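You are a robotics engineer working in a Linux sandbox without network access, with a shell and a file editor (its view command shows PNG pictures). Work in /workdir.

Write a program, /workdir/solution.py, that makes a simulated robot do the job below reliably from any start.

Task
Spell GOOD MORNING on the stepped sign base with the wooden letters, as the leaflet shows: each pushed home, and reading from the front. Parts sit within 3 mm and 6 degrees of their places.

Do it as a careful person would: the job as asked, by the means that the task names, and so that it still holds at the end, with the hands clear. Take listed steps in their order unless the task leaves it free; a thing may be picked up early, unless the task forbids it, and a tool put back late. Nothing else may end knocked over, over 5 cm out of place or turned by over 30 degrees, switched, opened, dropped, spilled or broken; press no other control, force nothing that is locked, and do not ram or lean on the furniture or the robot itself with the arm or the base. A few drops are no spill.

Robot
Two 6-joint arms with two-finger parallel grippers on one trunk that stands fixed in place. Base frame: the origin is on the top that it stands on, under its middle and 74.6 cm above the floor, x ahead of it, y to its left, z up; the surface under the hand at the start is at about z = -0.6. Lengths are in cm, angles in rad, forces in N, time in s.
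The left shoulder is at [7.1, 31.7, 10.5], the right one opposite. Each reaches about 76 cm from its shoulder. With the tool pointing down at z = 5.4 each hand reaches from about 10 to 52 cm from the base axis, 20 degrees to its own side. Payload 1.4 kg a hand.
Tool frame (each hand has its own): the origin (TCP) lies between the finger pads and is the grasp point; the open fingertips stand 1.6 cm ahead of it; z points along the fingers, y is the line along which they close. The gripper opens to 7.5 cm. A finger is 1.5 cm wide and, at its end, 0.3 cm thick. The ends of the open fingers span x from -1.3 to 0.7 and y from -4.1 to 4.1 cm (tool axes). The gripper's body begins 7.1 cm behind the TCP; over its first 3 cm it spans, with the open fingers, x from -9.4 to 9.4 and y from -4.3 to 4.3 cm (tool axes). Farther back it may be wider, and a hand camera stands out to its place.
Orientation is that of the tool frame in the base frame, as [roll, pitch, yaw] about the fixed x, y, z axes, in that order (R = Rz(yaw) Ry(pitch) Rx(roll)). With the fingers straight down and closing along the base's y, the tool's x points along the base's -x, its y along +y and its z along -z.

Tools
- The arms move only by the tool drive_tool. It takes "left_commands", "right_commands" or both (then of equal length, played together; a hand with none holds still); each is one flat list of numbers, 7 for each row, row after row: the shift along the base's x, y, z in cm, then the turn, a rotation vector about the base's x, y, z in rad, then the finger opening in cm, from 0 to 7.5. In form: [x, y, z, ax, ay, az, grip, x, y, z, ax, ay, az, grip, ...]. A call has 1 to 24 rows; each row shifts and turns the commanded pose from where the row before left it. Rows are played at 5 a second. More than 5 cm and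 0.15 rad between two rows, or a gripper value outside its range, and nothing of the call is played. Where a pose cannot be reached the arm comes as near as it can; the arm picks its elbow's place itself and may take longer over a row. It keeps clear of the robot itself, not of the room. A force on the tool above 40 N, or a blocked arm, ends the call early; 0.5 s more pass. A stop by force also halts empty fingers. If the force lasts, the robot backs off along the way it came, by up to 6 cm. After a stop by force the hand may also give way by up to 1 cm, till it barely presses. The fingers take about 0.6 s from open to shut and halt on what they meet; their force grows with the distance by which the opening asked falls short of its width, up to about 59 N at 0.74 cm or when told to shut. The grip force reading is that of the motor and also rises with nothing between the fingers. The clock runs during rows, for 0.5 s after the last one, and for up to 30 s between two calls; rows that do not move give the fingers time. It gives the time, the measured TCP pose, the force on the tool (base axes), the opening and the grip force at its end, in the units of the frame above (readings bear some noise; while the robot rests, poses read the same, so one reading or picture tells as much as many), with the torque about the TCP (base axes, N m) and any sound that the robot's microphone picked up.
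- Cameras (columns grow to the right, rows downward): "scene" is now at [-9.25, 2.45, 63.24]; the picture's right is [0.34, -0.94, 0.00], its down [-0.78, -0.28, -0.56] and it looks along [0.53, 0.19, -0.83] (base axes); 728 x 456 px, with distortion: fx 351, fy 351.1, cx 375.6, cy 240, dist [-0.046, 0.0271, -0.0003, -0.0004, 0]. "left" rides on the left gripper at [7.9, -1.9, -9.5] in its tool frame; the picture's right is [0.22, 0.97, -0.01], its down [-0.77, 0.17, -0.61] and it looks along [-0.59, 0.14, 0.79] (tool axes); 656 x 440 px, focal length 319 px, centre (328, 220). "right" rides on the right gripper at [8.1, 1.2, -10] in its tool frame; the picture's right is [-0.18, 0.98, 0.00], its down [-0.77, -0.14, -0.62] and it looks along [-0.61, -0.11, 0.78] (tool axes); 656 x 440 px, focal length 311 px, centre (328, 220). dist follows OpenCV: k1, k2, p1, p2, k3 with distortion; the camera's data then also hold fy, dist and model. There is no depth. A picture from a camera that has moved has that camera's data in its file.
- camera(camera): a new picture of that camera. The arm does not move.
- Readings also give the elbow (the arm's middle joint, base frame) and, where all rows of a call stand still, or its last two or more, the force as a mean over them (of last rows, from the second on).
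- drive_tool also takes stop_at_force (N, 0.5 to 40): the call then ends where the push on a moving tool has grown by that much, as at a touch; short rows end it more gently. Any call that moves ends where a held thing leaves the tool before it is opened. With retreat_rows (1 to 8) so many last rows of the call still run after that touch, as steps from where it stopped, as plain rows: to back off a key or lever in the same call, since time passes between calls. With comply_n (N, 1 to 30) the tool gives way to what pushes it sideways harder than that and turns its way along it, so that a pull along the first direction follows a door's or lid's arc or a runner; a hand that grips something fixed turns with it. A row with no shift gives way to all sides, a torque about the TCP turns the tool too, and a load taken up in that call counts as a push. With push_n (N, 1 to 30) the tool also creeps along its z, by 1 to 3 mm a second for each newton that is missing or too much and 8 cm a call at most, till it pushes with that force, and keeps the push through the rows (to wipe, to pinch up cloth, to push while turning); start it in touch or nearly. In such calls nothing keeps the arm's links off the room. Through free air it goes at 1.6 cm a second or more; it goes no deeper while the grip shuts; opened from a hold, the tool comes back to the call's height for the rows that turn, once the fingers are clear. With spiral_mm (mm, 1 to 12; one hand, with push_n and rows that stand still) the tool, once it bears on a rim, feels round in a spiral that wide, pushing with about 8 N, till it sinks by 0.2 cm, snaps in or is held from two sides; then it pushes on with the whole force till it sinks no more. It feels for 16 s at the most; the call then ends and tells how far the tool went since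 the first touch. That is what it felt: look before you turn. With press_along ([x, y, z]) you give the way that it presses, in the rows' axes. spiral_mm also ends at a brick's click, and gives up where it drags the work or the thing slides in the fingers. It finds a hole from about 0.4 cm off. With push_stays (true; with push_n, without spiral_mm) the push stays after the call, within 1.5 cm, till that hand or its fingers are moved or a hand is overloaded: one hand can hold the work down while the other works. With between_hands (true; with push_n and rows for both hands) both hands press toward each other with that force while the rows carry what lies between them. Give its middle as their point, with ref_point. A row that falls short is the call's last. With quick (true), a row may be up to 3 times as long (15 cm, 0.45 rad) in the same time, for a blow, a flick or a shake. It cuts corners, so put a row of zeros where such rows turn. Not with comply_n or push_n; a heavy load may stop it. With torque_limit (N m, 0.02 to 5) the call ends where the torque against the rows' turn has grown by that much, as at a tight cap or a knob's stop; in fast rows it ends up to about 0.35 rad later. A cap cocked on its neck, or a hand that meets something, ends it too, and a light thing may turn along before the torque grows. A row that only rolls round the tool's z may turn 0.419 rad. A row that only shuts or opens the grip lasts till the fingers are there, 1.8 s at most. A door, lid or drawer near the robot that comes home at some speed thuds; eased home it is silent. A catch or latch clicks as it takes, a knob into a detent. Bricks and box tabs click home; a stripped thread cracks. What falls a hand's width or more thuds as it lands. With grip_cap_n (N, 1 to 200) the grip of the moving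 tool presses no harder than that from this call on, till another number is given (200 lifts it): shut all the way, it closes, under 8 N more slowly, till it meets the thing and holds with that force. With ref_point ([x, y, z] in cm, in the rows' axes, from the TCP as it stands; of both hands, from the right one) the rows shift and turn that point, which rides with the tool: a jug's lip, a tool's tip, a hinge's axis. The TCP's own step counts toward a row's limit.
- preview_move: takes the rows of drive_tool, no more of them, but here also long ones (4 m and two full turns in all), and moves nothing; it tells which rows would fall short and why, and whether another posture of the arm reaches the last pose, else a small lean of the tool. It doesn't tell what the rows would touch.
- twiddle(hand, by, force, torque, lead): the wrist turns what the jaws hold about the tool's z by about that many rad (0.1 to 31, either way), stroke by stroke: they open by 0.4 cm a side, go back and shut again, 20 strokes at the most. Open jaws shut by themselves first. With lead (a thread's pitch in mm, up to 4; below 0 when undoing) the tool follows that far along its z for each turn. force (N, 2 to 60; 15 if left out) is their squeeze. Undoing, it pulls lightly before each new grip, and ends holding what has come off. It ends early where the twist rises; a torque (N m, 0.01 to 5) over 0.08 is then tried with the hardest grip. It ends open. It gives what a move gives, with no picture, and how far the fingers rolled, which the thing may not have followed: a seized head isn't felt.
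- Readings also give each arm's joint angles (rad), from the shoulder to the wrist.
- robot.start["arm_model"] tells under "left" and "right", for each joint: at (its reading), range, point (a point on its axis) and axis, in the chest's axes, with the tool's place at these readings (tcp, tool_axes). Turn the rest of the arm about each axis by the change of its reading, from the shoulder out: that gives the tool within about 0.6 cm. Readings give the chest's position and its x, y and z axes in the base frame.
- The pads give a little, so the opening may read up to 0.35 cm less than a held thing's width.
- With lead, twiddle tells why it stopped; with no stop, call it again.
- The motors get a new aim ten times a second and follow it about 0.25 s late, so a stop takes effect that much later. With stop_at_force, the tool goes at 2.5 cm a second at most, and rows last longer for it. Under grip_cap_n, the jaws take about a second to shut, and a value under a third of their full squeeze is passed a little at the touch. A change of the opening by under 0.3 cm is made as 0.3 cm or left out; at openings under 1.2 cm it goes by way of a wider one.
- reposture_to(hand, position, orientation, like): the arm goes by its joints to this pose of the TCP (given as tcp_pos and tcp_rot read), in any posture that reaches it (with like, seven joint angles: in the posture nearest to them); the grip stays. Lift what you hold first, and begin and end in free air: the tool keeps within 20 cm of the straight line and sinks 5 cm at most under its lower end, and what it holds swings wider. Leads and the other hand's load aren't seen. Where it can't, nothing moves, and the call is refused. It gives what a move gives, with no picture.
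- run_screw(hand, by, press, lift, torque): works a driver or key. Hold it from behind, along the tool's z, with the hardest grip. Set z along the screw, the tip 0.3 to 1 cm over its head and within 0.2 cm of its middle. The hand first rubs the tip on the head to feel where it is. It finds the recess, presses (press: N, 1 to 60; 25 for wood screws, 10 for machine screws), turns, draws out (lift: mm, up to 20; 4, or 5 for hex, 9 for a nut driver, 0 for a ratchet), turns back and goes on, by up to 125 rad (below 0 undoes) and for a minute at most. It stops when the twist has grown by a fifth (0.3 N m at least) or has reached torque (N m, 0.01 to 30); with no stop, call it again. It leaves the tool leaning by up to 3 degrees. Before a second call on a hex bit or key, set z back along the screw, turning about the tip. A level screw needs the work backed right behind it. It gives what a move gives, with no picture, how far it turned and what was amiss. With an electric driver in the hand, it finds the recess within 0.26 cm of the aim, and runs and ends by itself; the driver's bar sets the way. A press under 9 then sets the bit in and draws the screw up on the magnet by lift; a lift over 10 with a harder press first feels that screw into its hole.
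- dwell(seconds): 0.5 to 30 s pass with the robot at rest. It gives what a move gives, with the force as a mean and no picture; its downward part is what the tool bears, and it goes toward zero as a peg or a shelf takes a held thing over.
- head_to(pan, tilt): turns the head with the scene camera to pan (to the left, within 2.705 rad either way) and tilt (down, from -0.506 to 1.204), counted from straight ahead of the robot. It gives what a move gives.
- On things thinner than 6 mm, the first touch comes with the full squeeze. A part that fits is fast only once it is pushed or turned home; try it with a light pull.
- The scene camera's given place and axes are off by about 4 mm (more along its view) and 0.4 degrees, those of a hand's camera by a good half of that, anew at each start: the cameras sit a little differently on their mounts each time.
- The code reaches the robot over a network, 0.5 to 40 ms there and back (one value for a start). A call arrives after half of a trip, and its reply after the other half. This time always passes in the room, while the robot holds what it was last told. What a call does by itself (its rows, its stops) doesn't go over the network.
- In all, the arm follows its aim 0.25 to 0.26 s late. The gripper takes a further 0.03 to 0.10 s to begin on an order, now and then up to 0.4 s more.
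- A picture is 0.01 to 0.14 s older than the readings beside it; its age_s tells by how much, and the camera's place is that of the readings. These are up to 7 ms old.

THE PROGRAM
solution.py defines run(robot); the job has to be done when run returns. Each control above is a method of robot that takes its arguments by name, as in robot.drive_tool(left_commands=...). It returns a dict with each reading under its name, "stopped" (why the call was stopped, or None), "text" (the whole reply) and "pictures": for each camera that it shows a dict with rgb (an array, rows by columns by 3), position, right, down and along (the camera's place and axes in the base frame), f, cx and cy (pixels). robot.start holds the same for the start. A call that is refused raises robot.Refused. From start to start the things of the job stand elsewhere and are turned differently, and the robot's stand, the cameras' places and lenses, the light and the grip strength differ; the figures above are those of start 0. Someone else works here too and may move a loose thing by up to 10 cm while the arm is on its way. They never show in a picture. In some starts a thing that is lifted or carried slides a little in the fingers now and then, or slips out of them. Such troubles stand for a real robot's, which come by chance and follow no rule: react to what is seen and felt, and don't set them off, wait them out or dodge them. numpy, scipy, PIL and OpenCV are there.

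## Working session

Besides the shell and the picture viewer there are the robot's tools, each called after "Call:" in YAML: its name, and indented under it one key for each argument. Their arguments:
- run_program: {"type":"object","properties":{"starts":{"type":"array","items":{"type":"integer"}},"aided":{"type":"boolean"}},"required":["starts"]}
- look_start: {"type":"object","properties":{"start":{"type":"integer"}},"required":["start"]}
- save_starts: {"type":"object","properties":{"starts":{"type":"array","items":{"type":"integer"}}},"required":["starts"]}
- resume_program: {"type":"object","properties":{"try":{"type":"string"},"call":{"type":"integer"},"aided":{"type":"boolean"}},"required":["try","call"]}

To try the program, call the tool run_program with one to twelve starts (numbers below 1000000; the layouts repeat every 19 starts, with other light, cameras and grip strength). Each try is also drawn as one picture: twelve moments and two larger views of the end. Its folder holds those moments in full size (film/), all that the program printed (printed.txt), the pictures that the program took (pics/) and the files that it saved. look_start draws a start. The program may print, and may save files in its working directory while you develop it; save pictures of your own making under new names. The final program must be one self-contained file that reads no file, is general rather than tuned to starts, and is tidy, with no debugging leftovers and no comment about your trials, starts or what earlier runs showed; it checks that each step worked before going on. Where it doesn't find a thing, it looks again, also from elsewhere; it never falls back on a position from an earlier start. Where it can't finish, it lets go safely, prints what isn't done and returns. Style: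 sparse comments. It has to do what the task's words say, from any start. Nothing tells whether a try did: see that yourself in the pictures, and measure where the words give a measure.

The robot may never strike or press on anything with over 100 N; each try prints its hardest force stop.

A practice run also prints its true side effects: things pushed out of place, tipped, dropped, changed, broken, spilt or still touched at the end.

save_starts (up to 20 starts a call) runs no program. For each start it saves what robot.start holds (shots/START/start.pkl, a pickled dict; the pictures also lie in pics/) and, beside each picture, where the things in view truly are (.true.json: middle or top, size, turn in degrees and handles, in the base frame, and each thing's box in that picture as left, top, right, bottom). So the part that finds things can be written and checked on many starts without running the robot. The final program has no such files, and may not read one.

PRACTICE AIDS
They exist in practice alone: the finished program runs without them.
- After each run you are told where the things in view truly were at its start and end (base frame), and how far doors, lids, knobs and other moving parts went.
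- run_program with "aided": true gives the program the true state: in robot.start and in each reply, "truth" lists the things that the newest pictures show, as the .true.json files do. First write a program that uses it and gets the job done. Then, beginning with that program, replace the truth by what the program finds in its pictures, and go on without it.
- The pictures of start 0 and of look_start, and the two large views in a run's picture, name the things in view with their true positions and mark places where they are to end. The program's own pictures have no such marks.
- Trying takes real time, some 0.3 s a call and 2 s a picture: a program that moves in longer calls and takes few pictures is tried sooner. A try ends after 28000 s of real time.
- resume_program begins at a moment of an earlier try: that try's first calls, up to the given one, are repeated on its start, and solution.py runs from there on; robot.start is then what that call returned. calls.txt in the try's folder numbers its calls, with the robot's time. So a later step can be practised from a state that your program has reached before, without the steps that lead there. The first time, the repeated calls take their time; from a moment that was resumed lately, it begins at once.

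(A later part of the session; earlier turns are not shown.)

```bash
cd /workdir/dev && cat p7_job.py hooks.py
```

```text
# ---------------------------------------------------------------- the job

HEAD_POSES = [(0.0, 1.0), (0.6, 1.0), (-0.6, 1.0), (0.0, 0.75), (0.0, 1.2)]
PROBES = [(0, 0), (0, 0), (0.17, 0), (-0.17, 0), (0.34, 0), (-0.34, 0), (0, 0.15), (0, -0.15), (0.5, 0), (-0.5, 0)]
OVERHEAD = 15.0  # the hands come and go at this height over the table, above all that stands on it


def clamped(hold, grip):
    """A letter's pose in the tool frame, once the fingers have squared and centred it."""
    axis, middle = hold[:3, :3] @ grip.tool[:3, 1], grip.tool[:3, 3]
    hold = nudged(hold, np.r_[0, 0, 0, np.cross(axis, (0, 1, 0))][None])[0]
    return shift(y=-apply(hold, middle)[1]) @ hold


def grounded(view, item, height):
    """A fitted pose, moved along the line of sight onto the table."""
    eye = view.camera[:3, 3]
    ray = item.T[:3, 3] - eye
    return pose(rot((0, 0, yaw_of(item.T))), eye + ray * (height - eye[2]) / ray[2])


def first_sight(view):
    """The table with the sign base, the leaflet and the blocks, from one of the head's pictures."""
    scale, height, eye = 0.96, -0.6, view.camera[2, 3]
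    for sign in find_sign(view, scale, height):
        blocks, leaflet = find_blocks(view, scale, height, sign.T), find_leaflet(view, height)
        height += 0.6 * np.clip(leaflet.T[2, 3] - 0.5 - height, -0.8, 0.8)
        scale *= (eye - height) / (eye - np.mean([item.T[2, 3] for item in (sign, sign, *blocks)]))
        table = Table(scale, height, grounded(view, sign, height), leaflet.T)
        for block in blocks:
            table.add_block(grounded(view, block, height))
        return table


class Job:
    def __init__(self, robot):
        self.robot, self.table = robot, None
        self.arms = [Arm(robot, side) for side in ('left', 'right')]
        self.rechecked = set()  # stands that a hand saw well off their place, and that the head has checked since

    # ------------------------------------------------------------ looking

    def scenes(self):
        """Pictures from the head: as it stands, then turned to other sides."""
        for head in [None, *HEAD_POSES]:
            if head:
                self.robot.head_to(pan=head[0], tilt=head[1])
            yield View(self.robot.camera(camera='scene')['pictures']['scene'])

    def find_stands(self):
        """Finds the sign base and the letter blocks; returns for each a picture that shows it."""
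        views = {}
        for count, view in enumerate(self.scenes()):
            table = self.table = self.table or first_sight(view)
            if not table:
                continue
            for item in find_blocks(view, table.scale, table.height, table.sign.T) if len(table.blocks) < 2 else ():
                table.add_block(grounded(view, item, table.height))
            for stand in [stand for stand in table.stands if stand not in views]:
                found = find_again(view, table.items(stand), 12 + 2 * count) if stand.read else []
                note('scene', [round(float(i.match), 2) for i in found])
                if found and found[0].match > 0.55:
                    stand.seen_at(grounded(view, found[0], table.height))
                elif stand.read:
                    continue
                views[stand] = view
            if len(views) >= 3:
                break
        if not self.table:
            raise Trouble('the sign base is not to be seen')
        note('scale', table.scale, 'height', table.height, [unstep(s.T)[[0, 1, 5]] for s in self.table.stands])
        return views

    def read_letters(self, views):
        """Reads the slots, first roughly from the head's pictures, then from close by till every one is clear."""
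        table, costs, used, seen = self.table, {}, [], set()

        def read(view, camera, stand, weight, covers=()):
            slots = [stand.T @ slot for slot in stand.slots]
            found = read_slots(view, camera, Item(stand.solid, stand.T), slots, table.solids, covers)
            for number, cost in found.items():
                costs[stand, number] = costs.get((stand, number), 0) + weight * cost
                table.fill(stand, number, SHAPES[costs[stand, number].argmin()])
            return {(stand, number) for number in found}

        def unclear(stand, number):
            slot, letter = (stand, number), table.letters_in(stand).get(number)
            return (slot not in costs or letter and letter.doubted
                    or np.diff(np.sort(costs[slot]))[0] < (0.06 if slot in seen else 0.15))

        for stand in table.stands:
            letters = table.letters_in(stand)
            for number in range(len(stand.slots) * stand.known):
                shape = letters[number].shape if number in letters else SHAPES[EMPTY]
                costs[stand, number] = np.array([0.2 * (other != shape) for other in SHAPES])
            if stand in views:
                read(views[stand], views[stand].camera, stand, 0.3)
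                stand.read = True
        for stand in table.stands:
            for _ in range(4):
                targets = [stand.T @ slot for number, slot in enumerate(stand.slots) if unclear(stand, number)]
                if not targets:
                    break
                arm, posture = table.viewpoint(self.arms, targets, used)
                used.append(posture)
                self.travel(arm, posture)
                seen |= read(*self.look(arm, stand), stand, 1.0, arm.covers())
                note_read(stand, costs)
            stand.known = True

    def look(self, arm, stand, fresh=None):
        """Finds from the hand's camera where the hand is against a stand. `fresh` is a letter just taken or left."""
        view, letters = arm.view(), list(self.table.letters_in(stand).values())
        play = np.array([0.6, 0.6, 0, 0.03, 0.03, 0.4]) * stand.play + (0.02, 0.02, 0.02, 0.003, 0.003, 0.01)
        items = [Item(letter.solid, letter.place.T, play * (1, 1, 10 if letter is fresh else 1, 1, 1, 1))
                 for letter in letters]
        items += [Item(stand.solid, stand.T), *arm.covers(arm.letter is fresh)]
        camera, match = view.locate(items, arm.tool @ arm.mount, arm.doubt())
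        note_look(arm, view, items, camera, match)
        suspect = match < 0.6 or arm.sights and apart(arm.tool, camera @ inv(arm.mount))[0] > 2.0
        if match < 0.45 or suspect and stand not in self.rechecked:
            self.rechecked.add(stand)
            raise Changed('a stand does not seem to be where it was')
        if not suspect:
            self.rechecked.discard(stand)
        arm.learn(camera @ inv(arm.mount))
        for letter, item in zip(letters, items):
            if item.match > 0.55 and item.seen > 40:
                letter.place.seat, letter.doubted = step(unstep(inv(letter.place.frame) @ item.T)), False
            elif letter is fresh or item.match < 0.3 and item.seen > 80:
                letter.doubted = True
                note('doubted', letter.name, item.match, item.seen)
            if letter is fresh: note('fresh', item.match, item.seen)
        if arm.letter:
            held = items[-1]
            if held.match < 0.58 and held.seen > 30 and arm.letter is not fresh:
                slid = find_held(view, camera, held, items[-2:-1], arm.mount)
                note('SLID?', held.match, slid.match, unstep(arm.mount @ slid.T @ inv(arm.hold)))
                held = slid if slid.match > max(0.62, held.match + 0.13) else held
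            arm.hold = step(unstep(arm.mount @ held.T))
        return view, camera

    # ------------------------------------------------------------ moving letters

    def travel(self, arm, posture):
        for other in self.arms:
            if other is not arm:
                self.park(other)
        arm.follow(self.table.path(arm, posture))

    def park(self, arm):
        if np.abs(arm.q - PARKED).max() > 0.2:
            arm.follow(self.table.path(arm, PARKED))

    def way_up(self, arm, tool, start=0.5):
        """Postures straight above a tool pose, up to where the hand and what it holds are overhead."""
        lowest = min(tool[2, 3], (tool @ arm.hold)[2, 3]) if arm.letter else tool[2, 3]
        top = max(self.table.height + OVERHEAD - lowest, ABOVE if arm.letter else 6)
        return arm.over(tool, np.linspace(start, top, 8))

    def come_down(self, arm, place, height):
        """Brings the hand over a place, looks, and lowers it to that height above the place."""
        def way():
            return self.way_up(arm, place.square @ (inv(arm.hold) if arm.letter else arm.grasp.tool), height)

        self.travel(arm, way()[-1])
        self.look(arm, place.stand)
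        arm.follow(way()[::-1])

    def pick(self, arm, letter, grip):
        place, tool = letter.place, letter.place.square @ grip.tool
        arm.grip, arm.grasp = grip.opening, grip
        self.come_down(arm, place, 0)
        self.look(arm, place.stand)
        for _ in range(5):
            off = unstep(inv(arm.chain.forward(arm.over(tool, [0]))) @ arm.read)
            note('pick off', off)
            if (np.abs(off) < (0.3, 0.13, 0.4, 0.025, 0.05, 0.04)).all():
                break
            arm.steer(tool, 0.8)
        arm.set_grip(0)
        note('closed', arm.opening)
        if abs(arm.opening - grip.width + 0.1) > 0.4:
            letter.doubted = True
            arm.set_grip(grip.opening)
            raise Trouble(f'the fingers did not get hold of the {letter.name}')
        arm.letter, arm.hold, letter.place = letter, clamped(inv(arm.tool) @ place.T, grip), None
        self.look(arm, place.stand, letter)
        note('hold', unstep(grip.tool @ arm.hold))
        arm.follow(self.way_up(arm, tool))

    def offset(self, arm, place):
        """Where the end of the held letter's tenon is against its seat in a place."""
        return unstep(inv(place.T @ shift(z=-TENON)) @ arm.tool @ arm.hold @ shift(z=-TENON))

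    def put(self, arm, place):
        self.come_down(arm, place, TENON + 0.8)
        for aside in PROBES:
            self.look(arm, place.stand)
            if self.enter(arm, place, aside) and self.push_home(arm, place):
                break
            arm.nudge(np.array([0, 0, arm.lag + TENON + 1.0 - self.offset(arm, place)[2], 0, 0, 0]))
        else:
            raise Trouble(f'the {arm.letter.name} does not go into the slot')
        opening, letter = arm.grasp.opening, arm.part_with()
        letter.place = place
        arm.set_grip(opening)
        arm.follow(self.way_up(arm, arm.tool))
        self.look(arm, place.stand, letter)
        note('seat', unstep(inv(place.frame @ turn(z=np.pi * place.flipped)) @ place.T))
        if letter.doubted or not place.home:
            raise Trouble(f'the {letter.name} does not sit in its slot')

    def enter(self, arm, place, aside):
        """Lowers the tenon step by step, steering it over the slot; False if it comes down on the rim."""
        tenon, unloaded, on_rim = TENON * self.table.scale, arm.lag, 0
        for count in range(16):
            off = self.offset(arm, place)
            note('enter', off, 'lag', arm.lag, aside)
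            on_rim += arm.lag > unloaded + 0.9
            if off[2] < tenon - 0.55 or on_rim > 2:
                break
            astray = np.abs(off[:2] - aside).max() > 0.11 and tenon + 0.1 < off[2] < tenon + 0.55 and count < 6
            sink = 0.05 if astray else np.clip(unloaded + 1.4 - arm.lag, 0, 0.45)
            arm.steer(place.T @ shift(*aside, off[2] - sink) @ inv(arm.hold), 0.8)
        return off[2] < tenon - 0.3

    def push_home(self, arm, place):
        """Pushes down, harder while the foot is not down, and takes the load off again."""
        for lag in (1.5, 3.0, 4.5):
            arm.press(lag + np.clip(self.offset(arm, place)[2], 0, 1))
            off = self.offset(arm, place)
            note('pushed', off, arm.force)
            if not 0.2 < off[2] < TENON - 0.5:
                break
        arm.press(0.2)
        if off[2] > 0.1:
            self.look(arm, place.stand)
        note('unloaded', self.offset(arm, place))
        return self.offset(arm, place)[2] < 0.45

    def withdraw(self):
        for arm in self.arms:
            if np.abs(arm.q - PARKED).max() > 0.2 and arm.tool[2, 3] < self.table.height + OVERHEAD:
                arm.follow(self.way_up(arm, arm.tool))
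            self.park(arm)

    # ------------------------------------------------------------ the order of work

    def choose(self):
        """Gives each open slot the letter that is easiest to bring there."""
        table, slots, chosen = self.table, self.table.open_slots(), {}
        done = [letter for number, letter in table.letters_in(table.sign).items() if number not in slots]
        for name in sorted({TEXT[slot] for slot in slots}):
            goals = [slot for slot in slots if TEXT[slot] == name]
            letters = [letter for letter in table.letters if letter.name == name and letter not in done]
            costs = [[min(table.route(self.arms, letter, goal, slots[0])[0], 1000) for letter in letters]
                     for goal in goals]
            note('choose', name, np.array(costs).ravel())
            for row, column in zip(*linear_sum_assignment(costs)):
                chosen[goals[row]] = letters[column]
        return chosen

    def carries(self):
        """The carries that fill the open slots in their order."""
        table, chosen = self.table, self.choose()
        unsure = sorted(chosen, reverse=True)
        for arm in self.arms:
            if arm.letter and arm.letter is not chosen.get(min(chosen, default=None)):
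                yield from table.route(self.arms, arm.letter)[1]
        for now, letter in sorted(chosen.items()):
            in_the_way = table.letters_in(table.sign).get(now, letter)
            if in_the_way is not letter:
                for other in [letter] * (not letter.place) + [in_the_way]:
                    yield from table.route(self.arms, other)[1]
            # Later letters that have to change hands do so first, while the sign has free slots for it.
            for goal in [goal for goal in unsure if goal > now and letter.place]:
                way = table.route(self.arms, chosen[goal], goal, now)[1]
                early = [count for count, carry in enumerate(way)
                         if carry.place.stand is table.sign and carry.place.number < goal]
                yield from way[:early[-1] + 2] if early else ()
                if way:
                    unsure.remove(goal)
            yield from table.route(self.arms, letter, now, now)[1]

    def carry(self, letter, arm, grip, place):
        note('CARRY', letter.name, arm.side, 'w %.1f' % grip.width, 'axis', grip.tool[:3, 2], 'from', letter.place and letter.place.stand and (self.table.stands.index(letter.place.stand), letter.place.number), 'to', place.stand and (self.table.stands.index(place.stand), place.number, place.flipped))
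        try:
            if letter.place:
                self.pick(arm, letter, grip)
            self.put(arm, place)
        except Trouble as trouble:
            if not isinstance(trouble, Changed):
                self.table.setbacks.append((arm, (letter.place or place).square @ grip.tool))
            raise

    def work(self):
        """Looks the table over and does what is left to do; False if there is nothing that can be done."""
        if self.table:
            self.withdraw()
        else:
            for arm in self.arms:
                arm.follow([np.r_[arm.q[0], FOLDED[1:]], np.r_[-1.5, FOLDED[1:]], PARKED])
                arm.calibrate()
        self.read_letters(self.find_stands())
        held = [arm.letter for arm in self.arms]
        self.table.letters = [letter for letter in self.table.letters if letter.place or letter in held]
        worked = False
        for carry in self.carries():
            self.carry(*carry)
            worked = True
        return worked


def run(robot):
    job = Job(robot)
    for _ in range(10):
        try:
            if not job.work():
                break
        except (Trouble, robot.Refused) as trouble:
            print(trouble)
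            note('TROUBLE', trouble)
    slots = job.table.open_slots() if job.table else range(len(TEXT))
    if slots:
        print('Not done: the sign lacks', ', '.join(f'the {TEXT[slot]} in slot {slot + 1}' for slot in slots))

# ---- dev hooks
import pickle as _pk, time as _tm
class _Rec:
    def __init__(s,r):
        s._r=r;s.start=r.start;s.Refused=r.Refused;s.LOG=[dict(kind='start',o=r.start)];s.n=0
    def __getattr__(s,name):
        f=getattr(s._r,name)
        def g(**kw):
            o=f(**kw);s.n+=1
            if name=='camera':
                o2=dict(o);o2['pictures']={c:{k:v for k,v in p.items() if k!='rgb'} for c,p in o['pictures'].items()}
                s.LOG.append(dict(kind='pic',cam=kw['camera'],tag=s.n,o=o2))
            else: s.LOG.append(dict(kind='move',name=name,kw=kw,n=s.n,o={k:v for k,v in o.items() if k!='pictures'}))
            return o
        return g
np.set_printoptions(precision=3,suppress=True,linewidth=220)
_NOTES=[];_LOOKS=[];_FITS=[]
def _named(f,name):
    def g(*a):
        s=f(*a);s.name=name or a[0];return s
    return g
sign_solid=_named(sign_solid,'sign');block_solid=_named(block_solid,'block');letter_solid=_named(letter_solid,None)
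def _name(s): return getattr(s,'name','cover')
def note(*a):
    _NOTES.append(f'[{REC.n}] '+' '.join('%.3f'%x if isinstance(x,(float,np.floating)) else str(x) for x in a))
def note_look(arm,view,items,camera,match):
    note('  look %s m %.2f n %d'%(arm.side[0],match,sum(i.seen for i in items if not i.rides)),'surprise',unstep(inv(arm.tool)@camera@inv(arm.mount)),*(['held %.2f %d'%(items[-1].match,items[-1].seen),unstep(inv(arm.hold)@arm.mount@items[-1].T)] if arm.letter else []))
    _FITS.append(dict(n=REC.n,side=arm.side,expected=arm.tool@arm.mount,camera=camera,mount=arm.mount,read=arm.read,q=arm.q,opening=arm.opening,match=match,items=[(_name(i.solid),i.solid.scale,i.T,i.give,i.rides) for i in items]))
    for it,e in zip(items,view.visible_edges(items,camera)):
        if not len(e): continue
        _,uv,n=view.edge_pixels(it.in_camera(camera),e);er,cl=view.nearest_edges(uv,n,2)
        _LOOKS.append((REC.n,uv.astype(np.float32),(cl>0)&(np.abs(er)<.8)))
def note_read(block,costs):
    f=lambda n,fl:'.' if not n else n.lower() if fl else n
    note('read',''.join(f(*SHAPES[costs[block,n].argmin()]) if (block,n) in costs else '?' for n in range(len(block.slots))),np.round([np.diff(np.sort(costs[block,n]))[0] for n in range(len(block.slots)) if (block,n) in costs],2))
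_run=run
def run(robot):
    global REC
    REC=_Rec(robot)
    try: _run(REC)
    finally:
        _pk.dump(REC.LOG,open('log.pkl','wb'));_pk.dump(_LOOKS,open('looks.pkl','wb'));_pk.dump(_FITS,open('fits.pkl','wb'));open('notes.txt','w').write('\n'.join(_NOTES)+'\n')
```

```bash
cd /workdir/dev && cat p6_plan.py p3_vision.py
```

```text
# ---------------------------------------------------------------- the table and the ways across it

TEXT = 'GOOD' + 'MORNING'
ABOVE = 8.0  # a letter lifted this far clears its neighbours
WAISTS = {'D': (2.9, 3.57), 'G': (2.9, 3.95), 'I': (4.9, 1.98), 'M': (3.5, 4.33), 'N': (3.5, 3.66), 'O': (2.9, 3.9),
          'R': (3.9, 3.4)}  # height and width of the place where a letter can be taken by its sides

Grip = namedtuple('Grip', 'tool width opening cost')  # tool: its pose in the letter's frame
Carry = namedtuple('Carry', 'letter arm grip place')


class Stand:
    """The sign base or a letter block. `play` is the angle by which a letter can lean in its slots."""

    def __init__(self, solid, T, slots, boxes, play):
        self.solid, self.T, self.play = solid, T, play
        self.read = self.known = False  # whether its letters have been read from afar, and from close by
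        self.slots = [shift(*np.multiply(slot, solid.scale)) for slot in slots]
        self.boxes = np.multiply(boxes, solid.scale)

    def seen_at(self, T):
        distance, angle = apart(self.T, T)
        if distance > 0.4 or angle > 0.02:
            self.T = T

    def place(self, number, flipped=0):
        return Place(turn(z=np.pi * flipped), self, number)


class Place:
    """Where a letter rests: `seat` is its pose in a stand's slot or, with no stand, in the base frame."""

    def __init__(self, seat, stand=None, number=None):
        self.seat, self.stand, self.number = seat, stand, number
        self.flipped = int(seat[0, 0] < 0)

    @property
    def frame(self):
        return self.stand.T @ self.stand.slots[self.number] if self.stand else np.eye(4)

    @property
    def T(self):
        return self.frame @ self.seat

    @property
    def home(self):
        return bool(self.stand) and self.seat[2, 3] < 0.25 and self.seat[2, 2] > np.cos(0.08)

    @property
    def square(self):
        return self.frame @ turn(z=np.pi * self.flipped) if self.home else self.T


class Letter:
    """It is gripped by its faces, over the tenon, or less firmly by its sides."""

    def __init__(self, name, solid, place):
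        self.name, self.solid, self.place, self.doubted, self.grips = name, solid, place, False, []
        waist, width = np.multiply(WAISTS.get(name, (0.2, WIDTH)), solid.scale)
        for side, tilt in itertools.product((0, np.pi), np.arange(-1.8, 1.81, 0.15)):
            hand = turn(z=side) @ turn(y=np.pi + tilt)
            by_faces = shift(z={'M': 3.7, 'N': 4.1}.get(name, 4.3) * solid.scale) @ hand
            by_sides = shift(z=waist) @ turn(z=np.pi / 2) @ hand @ shift(0.1, 0, -1.35)
            self.grips += [Grip(by_faces, THICK * solid.scale, THICK + 2, 1.5 * tilt ** 2),
                           Grip(by_sides, width, width + 1.0, 4)]

    @property
    def shape(self):
        return self.name, 0 if self.name in SYMMETRIC else self.place.flipped


def box_planes(T, lo, hi):
    normals = np.vstack([T[:3, :3].T, -T[:3, :3].T])
    return np.c_[normals, -normals @ T[:3, 3] - np.r_[hi, np.negative(lo)]]


def hand_balls(mount):
    """Balls that fill the shut hand: place in the tool frame, radius, and the share of the opening that they move."""
    balls = []
    for z, x0, x1, thick in ((1.45, -0.55, 0.3, 0.3), (0.2, -1.6, 0.3, 0.45), (-0.6, -2.1, 0.4, 0.5),
                             (-1.4, -2.6, 0.5, 0.6), (-2.2, -3.0, 0.4, 0.9), (-3.1, -3.4, 0.4, 1.2),
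                             (-4.8, -5.0, 0.3, 1.8), (-7.2, -8.3, 0.2, 2.4)):
        balls += [(x, side * thick, z, thick / 2, side) for x in np.linspace(x0, x1, 4) for side in (0.5, -0.5)]
    balls += [(x, y, -8.6, 2.2, 0) for x in (-8, -5.4, -2.8, -0.2) for y in (-2.9, 0, 2.9)]
    balls += [(-4.4, 0, z, 3.9, 0) for z in (-12, -15, -18, -21)]
    eye = apply(mount, (0, 0, -1))
    return np.array(balls + [(*eye, 2.9, 0), (*(eye + (0, 0, -14)) / 2, 2.5, 0)])


class Table:
    """What stands on the table, as last seen."""

    def __init__(self, scale, height, sign, leaflet):
        self.scale, self.height, self.leaflet = scale, height, leaflet
        self.solids = {name: letter_solid(name, scale) for name in GLYPHS}
        self.sign = Stand(sign_solid(scale), sign, SIGN_SLOTS,
                          [((-19.5, -4.7, 0), (19.5, 5, 2.6)), ((-11.5, 1.4, 0), (11.5, 5, 7))], 0.025)
        self.blocks, self.letters = [], []
        self.setbacks = []  # the arm and the tool pose of each step that failed

    @property
    def stands(self):
        return [self.sign, *self.blocks]

    def add_block(self, T):
        if all(apart(block.T, T)[0] > 15 for block in self.blocks):
            self.blocks.append(Stand(block_solid(self.scale), T, BLOCK_SLOTS, [((-8.8, -11, 0), (8.8, 11, 2))], 0.14))

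    def items(self, stand):
        return [Item(letter.solid, letter.place.T) for letter in self.letters_in(stand).values()] + [
            Item(stand.solid, stand.T)]

    def open_slots(self):
        letters = self.letters_in(self.sign)
        return [number for number, name in enumerate(TEXT)
                if number not in letters or letters[number].shape != (name, 0) or not letters[number].place.home]

    def letters_in(self, stand):
        return {letter.place.number: letter for letter in self.letters if letter.place and letter.place.stand is stand}

    def fill(self, stand, number, shape):
        """Notes which of SHAPES stands in a slot."""
        (name, flipped), known = shape, self.letters_in(stand).get(number)
        if not known or known.shape != shape:
            self.letters = [letter for letter in self.letters if letter is not known]
            if name:
                self.letters.append(Letter(name, self.solids[name], stand.place(number, flipped)))

    def free_places(self, name):
        """Slots in which a letter can be set down for a while. In the sign these are slots of other letters."""
        return [stand.place(number, flipped) for stand in self.stands for number in range(len(stand.slots))
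                if number not in self.letters_in(stand) and not (stand is self.sign and TEXT[number] == name)
                for flipped in (0, 1)]

    def obstacles(self, arm, without=None, filled=0):
        """Six planes for each thing that the arm has to keep clear of, with the sign's first slots taken as filled."""
        found = [box_planes(stand.T, lo, hi) for stand in self.stands for lo, hi in stand.boxes]
        lo, hi = np.array([(-WIDTH / 2, -THICK / 2, -TENON), (WIDTH / 2, THICK / 2, HEIGHT)]) * self.scale
        places = [letter.place for letter in self.letters if letter.place and letter is not without]
        places += [self.sign.place(number) for number in range(filled) if number not in self.letters_in(self.sign)]
        found += [box_planes(place.T, lo, hi) for place in places]
        found.append(box_planes(np.eye(4), (-200, -200, -50), (200, 200, self.height - 0.4)))
        found.append(box_planes(np.eye(4), (-4, -3.5, 0), (5, 3.5, 70)))
        found.append(box_planes(shift(*arm.chain.points[0] * (1, -1, 0)), (-9, -8, 0), (8, 8, 22)))
        if self.leaflet is not None:
            planes = box_planes(self.leaflet, (-21.5, -10, 0), (21.5, 10, 27))
            normal = self.leaflet[:3, :3] @ unit(np.array([0, -26.5, 9.6 + LEAFLET_RIDGE]))
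            planes[4] = np.r_[normal, -normal @ apply(self.leaflet, (0, -10.6, 0))]
            found.append(planes)
        return np.array(found, np.float32).transpose(1, 0, 2)

    def clearance(self, arm, postures, opening, planes, hold=None):
        """For each posture, how near the arm (and a letter held at `hold`) comes to anything."""
        tools, joints, _ = arm.chain.links(postures)
        tools, balls = nudged(tools, arm.error(postures)), hand_balls(arm.mount)
        if hold is not None:
            points = [*itertools.product((-1.7, 0, 1.7), [0], (0.4, 2, 3.5, 5)), (-0.6, 0, -0.9), (0.6, 0, -0.9)]
            balls = np.vstack([balls, [(*point, 0.7, 0) for point in apply(hold, np.multiply(points, self.scale))]])
        points = balls[:, :3] + np.reshape(opening, (-1, 1, 1)) * balls[:, 4:] * (0, 1, 0)
        points = points @ tools[:, :3, :3].transpose(0, 2, 1) + tools[:, None, :3, 3]
        points = np.concatenate([points, np.linspace(joints[:, 2], joints[:, 3], 6, axis=1), joints[:, 4:5]], 1)
        outside = (planes[..., :3] @ points.reshape(-1, 3).T.astype(np.float32) + planes[..., 3:]).max(0).min(0)
        return (outside.reshape(len(tools), -1) - np.r_[balls[:, 3], np.full(7, 4.5)]).min(1)

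    def grip_costs(self, arm, letter, place, filled=0):
        """How awkward it is to take or leave the letter at a place with each grip; inf where it can't be done."""
        if place is None:
            return np.where([grip is arm.grasp for grip in letter.grips], 0, np.inf)
        tools, width, opening, cost = (np.array(part) for part in zip(*letter.grips))
        tools, costs = place.square @ tools, np.full(len(tools), np.inf)
        near = (tools[:, 2, 2] < -0.3) & (arm.chain.inverse(tools)[1] > -0.35)
        if near.any():
            q, spare, lean = arm.postures([shift(z=z) @ tools[near] for z in (0, TENON + 0.4, 4.5, ABOVE)])
            planes = self.obstacles(arm, letter, filled)
            clear = self.clearance(arm, q, np.tile(opening[near], 4), planes).reshape(4, -1).min(0)
            clear = np.minimum(clear, self.clearance(arm, q[:near.sum()], width[near], planes))
            spare, lean = spare.reshape(4, -1), lean.reshape(4, -1)[1] / (place.stand.play if place.stand else 0.1)
            awkward = 2 * np.exp(-np.maximum(spare[:2].min(0), 0) / 0.06) + 3 * np.exp(-np.abs(clear) / 0.4) + 2 * lean
            awkward += 20 * (clear < 0.2)
            costs[near] = np.where((spare.min(0) > 0.015) & (clear > 0) & (lean < 1), awkward, np.inf)
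        for failed_arm, failed in self.setbacks:
            costs += 6 * (failed_arm is arm) * (np.abs(tools - failed) < (0.25, 0.25, 0.25, 1.5)).all((1, 2))
        return costs + cost

    def route(self, arms, letter, goal=-1, now=0):
        """The cheapest carries that bring a letter into slot `goal` of the sign, while slot `now` is the next to fill.

        Free slots serve to turn the letter round or to pass it to the other hand. It waits for its turn in a block,
        and that is also where it goes if it has no goal.
        """
        free = self.free_places(letter.name)
        goals = [self.sign.place(goal, flipped) for flipped in range(1 + (letter.name in SYMMETRIC))]
        if goal < 0:
            goals = [place for place in free if place.stand is not self.sign]
        for stops in ([], free):
            places = [letter.place, *stops, *goals]
            in_sign = np.array([place.number if place and place.stand is self.sign else -1 for place in places])
            early = (0 <= in_sign) & (in_sign < goal) & (goal > now)
            costs = np.array([np.concatenate([self.grip_costs(arm, letter, place, 0 if soon else goal) for arm in arms])
                              for place, soon in zip(places, early)])
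            both = costs[:, None] + costs
            steps = both.min(2) + 3 + 2 * early + (in_sign >= 0)
            steps[early, -len(goals):] = np.inf
            total, before = dijkstra(steps, indices=0, return_predecessors=True)
            end = len(places) - len(goals) + total[-len(goals):].argmin()
            if total[end] < 8:
                break
        way, at = [], end
        while before[at] >= 0:
            arm, grip = divmod(both[before[at], at].argmin(), len(letter.grips))
            way.insert(0, Carry(letter, arms[arm], letter.grips[grip], places[at]))
            at = before[at]
        return total[end], way

    def path(self, arm, goal):
        """Postures that lead the arm, with what it holds, clear of everything to the posture `goal`."""
        begin, planes = arm.chain.inverse(arm.command)[0][0], self.obstacles(arm)

        def lifted(q):
            return [q + part * (np.r_[q[0], FOLDED[1:5], q[5]] - q) + raised * np.array([0, -1, 0.2, 0, 0, 0])
                    for part, raised in ((0, 0), (0.15, 0.06), (0.3, 0.15), (0.6, 0.15), (1, 0), (1, 0.2))]

        ways = [np.array([begin, a, b, goal]) for a, b in itertools.product(lifted(begin), lifted(goal))]
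        best = -np.inf, None
        for way in sorted(ways, key=lambda way: np.abs(np.diff(way, axis=0)).max(1).sum()):
            fine = np.vstack([np.linspace(a, b, int(np.abs(b - a).max() / 0.04) + 2) for a, b in zip(way, way[1:])])
            clear = self.clearance(arm, fine, max(arm.grip, arm.opening), planes, arm.hold)
            wanted = np.minimum(clear[0] - 0.2 + 5 * np.abs(fine - begin)[:, :3].max(1),
                                clear[-1] - 0.2 + 5 * np.abs(fine - goal)[:, :3].max(1))
            margin = (clear - np.minimum(wanted, 2.5)).min()
            if margin > best[0]:
                best = margin, way[1:]
            if margin > 0:
                break
        note('path margin', best[0])
        if best[0] < -1.2:
            raise Trouble(f'the {arm.side} arm has no clear way')
        return best[1]

    def viewpoint(self, arms, targets, used):
        """The arm and posture from which a hand's camera best sees the faces of letters at the poses `targets`."""
        corners = np.array([apply(T, list(itertools.product((-2.6, 2.6), (-0.9, 0.9), (0, HEIGHT)))) for T in targets])
        middle, normals, found = corners.mean((0, 1)), np.array(targets)[:, :3, 1], []
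        aims = np.array([shift(*middle) @ turn(z=yaw) @ turn(y=np.pi - slant) @ shift(z=-distance) @ turn(y=aside)
                         for yaw, slant, distance, aside in itertools.product(
                             np.arange(0, 6.2, np.pi / 12), (0.55, 0.7, 0.85), (22, 26, 30, 34), (0.35, 0.5, 0.6))])
        for arm in arms:
            tools = aims @ shift(*-arm.mount[:3, 3])
            q, spare, lean = arm.postures(tools)
            usable = (spare > 0.015) & (lean < 0.02) & (self.clearance(arm, q, 7.5, self.obstacles(arm)) > 3.5)
            for posture, tool in zip(q[usable], tools[usable]):
                eye, rays = arm.mount[:3, 3], apply(inv(tool), corners) - arm.mount[:3, 3]
                at_fingers = eye + rays * eye[0] / np.maximum(-rays[..., :1], 1e-3)
                shown = (at_fingers[..., 2] > 2) | (np.abs(at_fingers[..., 1]) < 3)
                shown &= arm.lens.inside(arm.lens.project(rays @ arm.mount[:3, :3]), 20)
                sight = rays.mean(1) @ tool[:3, :3].T
                size = np.minimum(np.abs((unit(sight) * normals).sum(1)), 0.7) / np.linalg.norm(sight, axis=1)
                if all(np.abs(posture - other).max() > 0.3 for other in used):
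                    found.append((np.sqrt(size) @ shown.all(1), arm, posture))
        if not found:
            raise Trouble('no hand can get a view of the letters')
        return max(found, key=lambda f: f[0])[1:]


# ---------------------------------------------------------------- fitting shapes to pictures

NEAR, FAR = (5, 4, 3, 3, 2, 2, 1.5), (12, 10, 8, 6, 4, 3, 2, 2, 1.5)  # pixels within which an edge is sought, round by round


class Item:
    """A solid at a pose. `give` is how far it may be off along and about the axes of `pivot`, a frame in its own."""

    def __init__(self, solid, T, give=np.zeros(6), pivot=np.eye(4), rides=False):
        self.solid, self.T, self.give, self.pivot = solid, T, np.array(give, float), step(unstep(pivot))
        self.rides = rides  # fixed to the camera; T is then in the camera's frame
        self.off, self.seen, self.match = np.zeros(6), 0, 0.0

    def in_camera(self, camera):
        return self.T if self.rides else inv(camera) @ self.T


class View:
    """One picture without distortion, with its gradients and its tint (teal above zero, wood below)."""

    def __init__(self, picture):
        rgb = np.ascontiguousarray(picture['rgb'], np.uint8)
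        self.f, self.centre = float(picture['f']), np.array([picture['cx'], picture['cy']]) - 0.5
        self.size = np.array(rgb.shape[1::-1])
        if picture.get('dist') is not None:
            K, ideal = (np.array([[self.f, 0, self.centre[0]], [0, fy, self.centre[1]], [0, 0, 1]])
                        for fy in (picture.get('fy', self.f), self.f))
            maps = cv2.initUndistortRectifyMap(K, np.array(picture['dist'], float), None, ideal,
                                               rgb.shape[1::-1], cv2.CV_32FC1)
            rgb = cv2.remap(rgb, *maps, cv2.INTER_CUBIC, borderMode=cv2.BORDER_REPLICATE)
        axes = np.array([picture['right'], picture['down'], picture['along']], float).T
        self.camera = pose(Rotation.from_matrix(axes).as_matrix(), picture['position'])
        self.rgb = rgb
        smooth = cv2.GaussianBlur(rgb.astype(np.float32), (0, 0), 0.7)
        level = np.sqrt((cv2.GaussianBlur(smooth, (0, 0), 5).mean(2, keepdims=True) + 15) / 100)
        self.gx, self.gy = (cv2.Sobel(smooth, -1, a, 1 - a) / (8 * level) for a in (1, 0))
        tint = np.log((smooth[..., 1] + smooth[..., 2]) / 2 + 12) - np.log(smooth[..., 0] + 12)
        self.tint = tint - np.median(np.append(tint[(np.abs(tint) < 0.2) & (smooth.max(2) < 245)], 0))
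        self.light = smooth.mean(2)
        self.teal = np.clip((self.tint - 0.1) / 0.15, 0, 1).astype(np.float32)
        self.wood = np.clip((-self.tint - 0.12) / 0.2, 0, 1).astype(np.float32)

    def project(self, points):
        return self.f * points[..., :2] / np.maximum(points[..., 2:], 0.3) + self.centre

    def rays(self, uv):
        return np.c_[(uv - self.centre) / self.f, np.ones(len(uv))]

    def inside(self, uv, margin=3):
        return ((uv > margin) & (uv < self.size - 1 - margin)).all(-1)

    def sample(self, image, uv):
        at = np.clip(np.rint(uv), 0, self.size - 1).astype(int)
        return image[at[..., 1], at[..., 0]]

    def draw(self, items, camera):
        """Inverse depth and item number at each pixel."""
        near, label = np.zeros(self.size[::-1], np.float32), np.full(self.size[::-1], -1, np.int16)
        for number, item in enumerate(items):
            T = item.in_camera(camera)
            eye = inv(T)[:3, 3]
            for rings, normal in item.solid.faces:
                offset = normal @ (rings[0][0] - eye)
                if offset > -1e-3:
                    continue
                outlines = [self.project(r) for r in (clip_near(apply(T, r)) for r in rings) if len(r)]
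                if not outlines:
                    continue
                lo = np.maximum(outlines[0].min(0), 0).astype(int)
                hi = np.minimum(outlines[0].max(0) + 2, self.size).astype(int)
                if (hi <= lo).any():
                    continue
                mask = np.zeros((hi - lo)[::-1], np.uint8)
                cv2.fillPoly(mask, [np.rint((o - lo) * 16).astype(np.int32) for o in outlines], 1, shift=4)
                n = T[:3, :3] @ normal / offset
                u, v = ((np.arange(lo[a], hi[a]) - self.centre[a]) / self.f for a in (0, 1))
                nearest = 1 / max(apply(T, rings[0])[:, 2].min(), 1.0)
                depth = np.minimum(n[0] * u + n[1] * v[:, None] + n[2], nearest)
                window = np.s_[lo[1]:hi[1], lo[0]:hi[0]]
                front = (mask > 0) & (depth > near[window])
                near[window][front], label[window][front] = depth[front], number
        return near, label

    def visible_edges(self, items, camera):
        near = cv2.erode(self.draw(items, camera)[0], np.ones((3, 3), np.uint8))
        found = []
        for item in items:
            T, edges = item.in_camera(camera), item.solid.edges
            sight = unit(inv(T)[:3, 3] - edges[:, :3])
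            a, b = (sight * edges[:, 6:9]).sum(1), (sight * edges[:, 9:12]).sum(1)
            points = apply(T, edges[:, :3])
            uv = self.project(points)
            shown = np.where(edges[:, 12] > 0, np.maximum(a, b) > 0.08, a * b < 0)
            shown &= (points[:, 2] > 2) & self.inside(uv) & (self.sample(near, uv) * (points[:, 2] - 0.3) < 1)
            found.append(edges[shown, :6])
        return found

    def edge_pixels(self, T, edges):
        points = apply(T, edges[:, :3])
        uv = self.project(points)
        along = unit(self.project(points + 0.01 * edges[:, 3:] @ T[:3, :3].T) - uv)
        return points, uv, along[:, ::-1] * (1, -1)

    def nearest_edges(self, uv, normals, reach):
        """How far along each normal the likeliest edge in the picture lies, and how clear it is."""
        steps = np.arange(-reach - 0.5, reach + 0.6, 0.5)
        where = (uv[:, None] + steps[:, None] * normals[:, None]).astype(np.float32)
        gx, gy = (cv2.remap(g, where, None, cv2.INTER_CUBIC) for g in (self.gx, self.gy))
        nx, ny = normals[:, 0, None, None], normals[:, 1, None, None]
        across, along = np.linalg.norm(gx * nx + gy * ny, axis=2), np.linalg.norm(gx * ny - gy * nx, axis=2)
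        mid = across[:, 1:-1]
        peak = (mid >= across[:, :-2]) & (mid > across[:, 2:]) & (mid > 2 * along[:, 1:-1]) & (mid > 3)
        score = peak * np.sqrt(mid) * np.exp(-(steps[1:-1] / reach) ** 2)
        rows, i = np.arange(len(uv)), score.argmax(1) + 1
        a, b, c = across[rows, i - 1], across[rows, i], across[rows, i + 1]
        return steps[i] + 0.25 * (a - c) / np.minimum(a - 2 * b + c, -1e-6), peak.any(1) * b * b / (b * b + 36)

    def refine(self, items, camera, give, reaches, expected=None):
        """Moves the camera and the items till their edges lie on those in the picture; returns the camera.

        `give` maps six unit errors to a step of the camera, in its own axes, away from the pose `expected`.
        """
        expected = camera if expected is None else expected
        solve_give = np.linalg.pinv(give)
        for number, reach in enumerate(reaches):
            if number in (0, len(reaches) // 2):
                edges = self.visible_edges(items, camera)
            H = np.eye(6 + 6 * len(items))
            g = -np.concatenate([solve_give @ unstep(inv(expected) @ camera)] + [item.off for item in items])
            for k, (item, own) in enumerate(zip(items, edges)):
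                item.seen, item.match = len(own), 0.0
                if not len(own):
                    continue
                T = item.in_camera(camera)
                points, uv, normals = self.edge_pixels(T, own)
                error, clear = self.nearest_edges(uv, normals, reach)
                item.match = np.average(np.minimum(2 * clear, 1) * np.exp(-(error / 1.2) ** 2),
                                        weights=shares(normals) if item.rides else None)
                slope = np.c_[normals, -(normals * points[:, :2]).sum(1) / points[:, 2]] * self.f / points[:, 2:]
                frame = T @ item.pivot
                own_slope, own_points = slope @ frame[:3, :3], apply(inv(frame), points)
                J = np.c_[-np.c_[slope, np.cross(points, slope)] @ give * (not item.rides),
                          np.c_[own_slope, np.cross(own_points, own_slope)] * item.give]
                weight = clear / (1 + (error / (0.3 * reach)) ** 2) / (0.6 * reach) ** 2
                at = np.r_[0:6, 6 + 6 * k:12 + 6 * k]
                H[np.ix_(at, at)] += J.T @ (J * weight[:, None])
                g[at] += J.T @ (weight * error)
            change = np.linalg.solve(H, g).reshape(-1, 6)
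            camera = camera @ step(give @ change[0])
            for item, d in zip(items, change[1:]):
                item.off = item.off + d
                item.T = item.T @ item.pivot @ step(d * item.give) @ inv(item.pivot)
        return camera

    def edge_maps(self, spread):
        """Edge strength in each of eight directions, at half size and widened by `spread` pixels."""
        maps = []
        for angle in np.arange(8) * np.pi / 8:
            c, s = float(np.cos(angle)), float(np.sin(angle))
            strength = np.linalg.norm(self.gx * c + self.gy * s, axis=2)
            strength -= 1.5 * np.linalg.norm(self.gx * s - self.gy * c, axis=2)
            strength = cv2.dilate(np.clip((strength - 3) / 12, 0, 1), np.ones((spread, spread), np.uint8))
            maps.append(cv2.GaussianBlur(strength, (0, 0), spread / 3)[::2, ::2])
        return maps

    def rough_cameras(self, items, camera, span, count):
        """Camera poses, up to `span` pixels off, at which the items' edges best cover those in the picture."""
        fixed = [self.edge_pixels(item.in_camera(camera), own)
                 for item, own in zip(items, self.visible_edges(items, camera)) if len(own) and not item.rides]
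        if not fixed:
            return []
        points, _, normals = (np.vstack(part) for part in zip(*fixed))
        points, normals = (a[::len(a) // 350 + 1] for a in (points, normals))
        middle, half = points.mean(0), span // 2
        maps = [np.pad(m, half + 1) for m in self.edge_maps(5)]
        found = []
        for roll, closer in itertools.product((-0.1, -0.05, 0, 0.05, 0.1), (-1.2, 0, 1.2)):
            move = step(np.r_[unit(middle) * closer, unit(middle) * roll])
            uv = self.project(apply(move, points))
            total, keep = np.zeros((2 * half + 1,) * 2, np.float32), self.inside(uv, 0)
            for (u, v), b in zip(np.rint(uv[keep] / 2).astype(int), direction_bins(normals[keep], roll)):
                total += maps[b][v + 1:v + 2 * half + 2, u + 1:u + 2 * half + 2]
            for _ in range(2):
                _, score, _, best = cv2.minMaxLoc(total)
                cv2.circle(total, best, 5, 0, -1)
                offset = 2 * (np.array(best) - half)
                ray = unit(np.r_[middle[:2] / middle[2] + offset / self.f, 1])
                found.append((score, offset, camera @ inv(turn(*np.cross(unit(middle), ray)) @ move)))
        chosen = []
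        for _, offset, guess in sorted(found, key=lambda f: -f[0]):
            if sum(np.linalg.norm(offset - other) < 8 for other, _ in chosen) < 2:
                chosen.append((offset, guess))
        return [guess for _, guess in chosen[:count]]

    def locate(self, items, camera, give, good=0.72, span=60):
        """Like refine, but searches widely where the expected pose does not fit; returns camera and match."""
        begin, best = [item.T for item in items], None

        def guesses():
            yield camera, NEAR
            yield camera, FAR
            yield from itertools.product(self.rough_cameras(items, camera, span, 4), (NEAR, FAR))

        for number, (guess, reaches) in enumerate(guesses()):
            fitted = self.refine(items, guess, give, reaches, camera)
            fixed = [item for item in items if not item.rides]
            match = sum(item.match * item.seen for item in fixed) / (sum(item.seen for item in fixed) + 5)
            if best is None or match > best[0]:
                best = match, fitted, [(item.T, item.off, item.seen, item.match) for item in items]
            for item, T in zip(items, begin):
                item.T, item.off = T, np.zeros(6)
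            if match > good and number > 0:
                break
        for item, state in zip(items, best[2]):
            item.T, item.off, item.seen, item.match = state
        return best[1], best[0]


def shares(normals):
    """Weights by which the few level edges of a held letter count as much as its many upright ones."""
    level = np.abs(normals[:, 1]) > 0.7
    return 0.5 / np.where(level, level.sum(), (~level).sum())


def direction_bins(normals, turned=0.0):
    return np.rint((np.arctan2(normals[..., 1], normals[..., 0]) + turned) * 8 / np.pi).astype(int) % 8


def clip_near(ring, near=1.0):
    if ring[:, 2].min() > near:
        return ring
    kept = []
    for a, b in zip(ring, np.roll(ring, -1, 0)):
        if a[2] > near:
            kept.append(a)
        if (a[2] > near) != (b[2] > near):
            kept.append(a + (b - a) * (near - a[2]) / (b[2] - a[2]))
    return np.array(kept)
```

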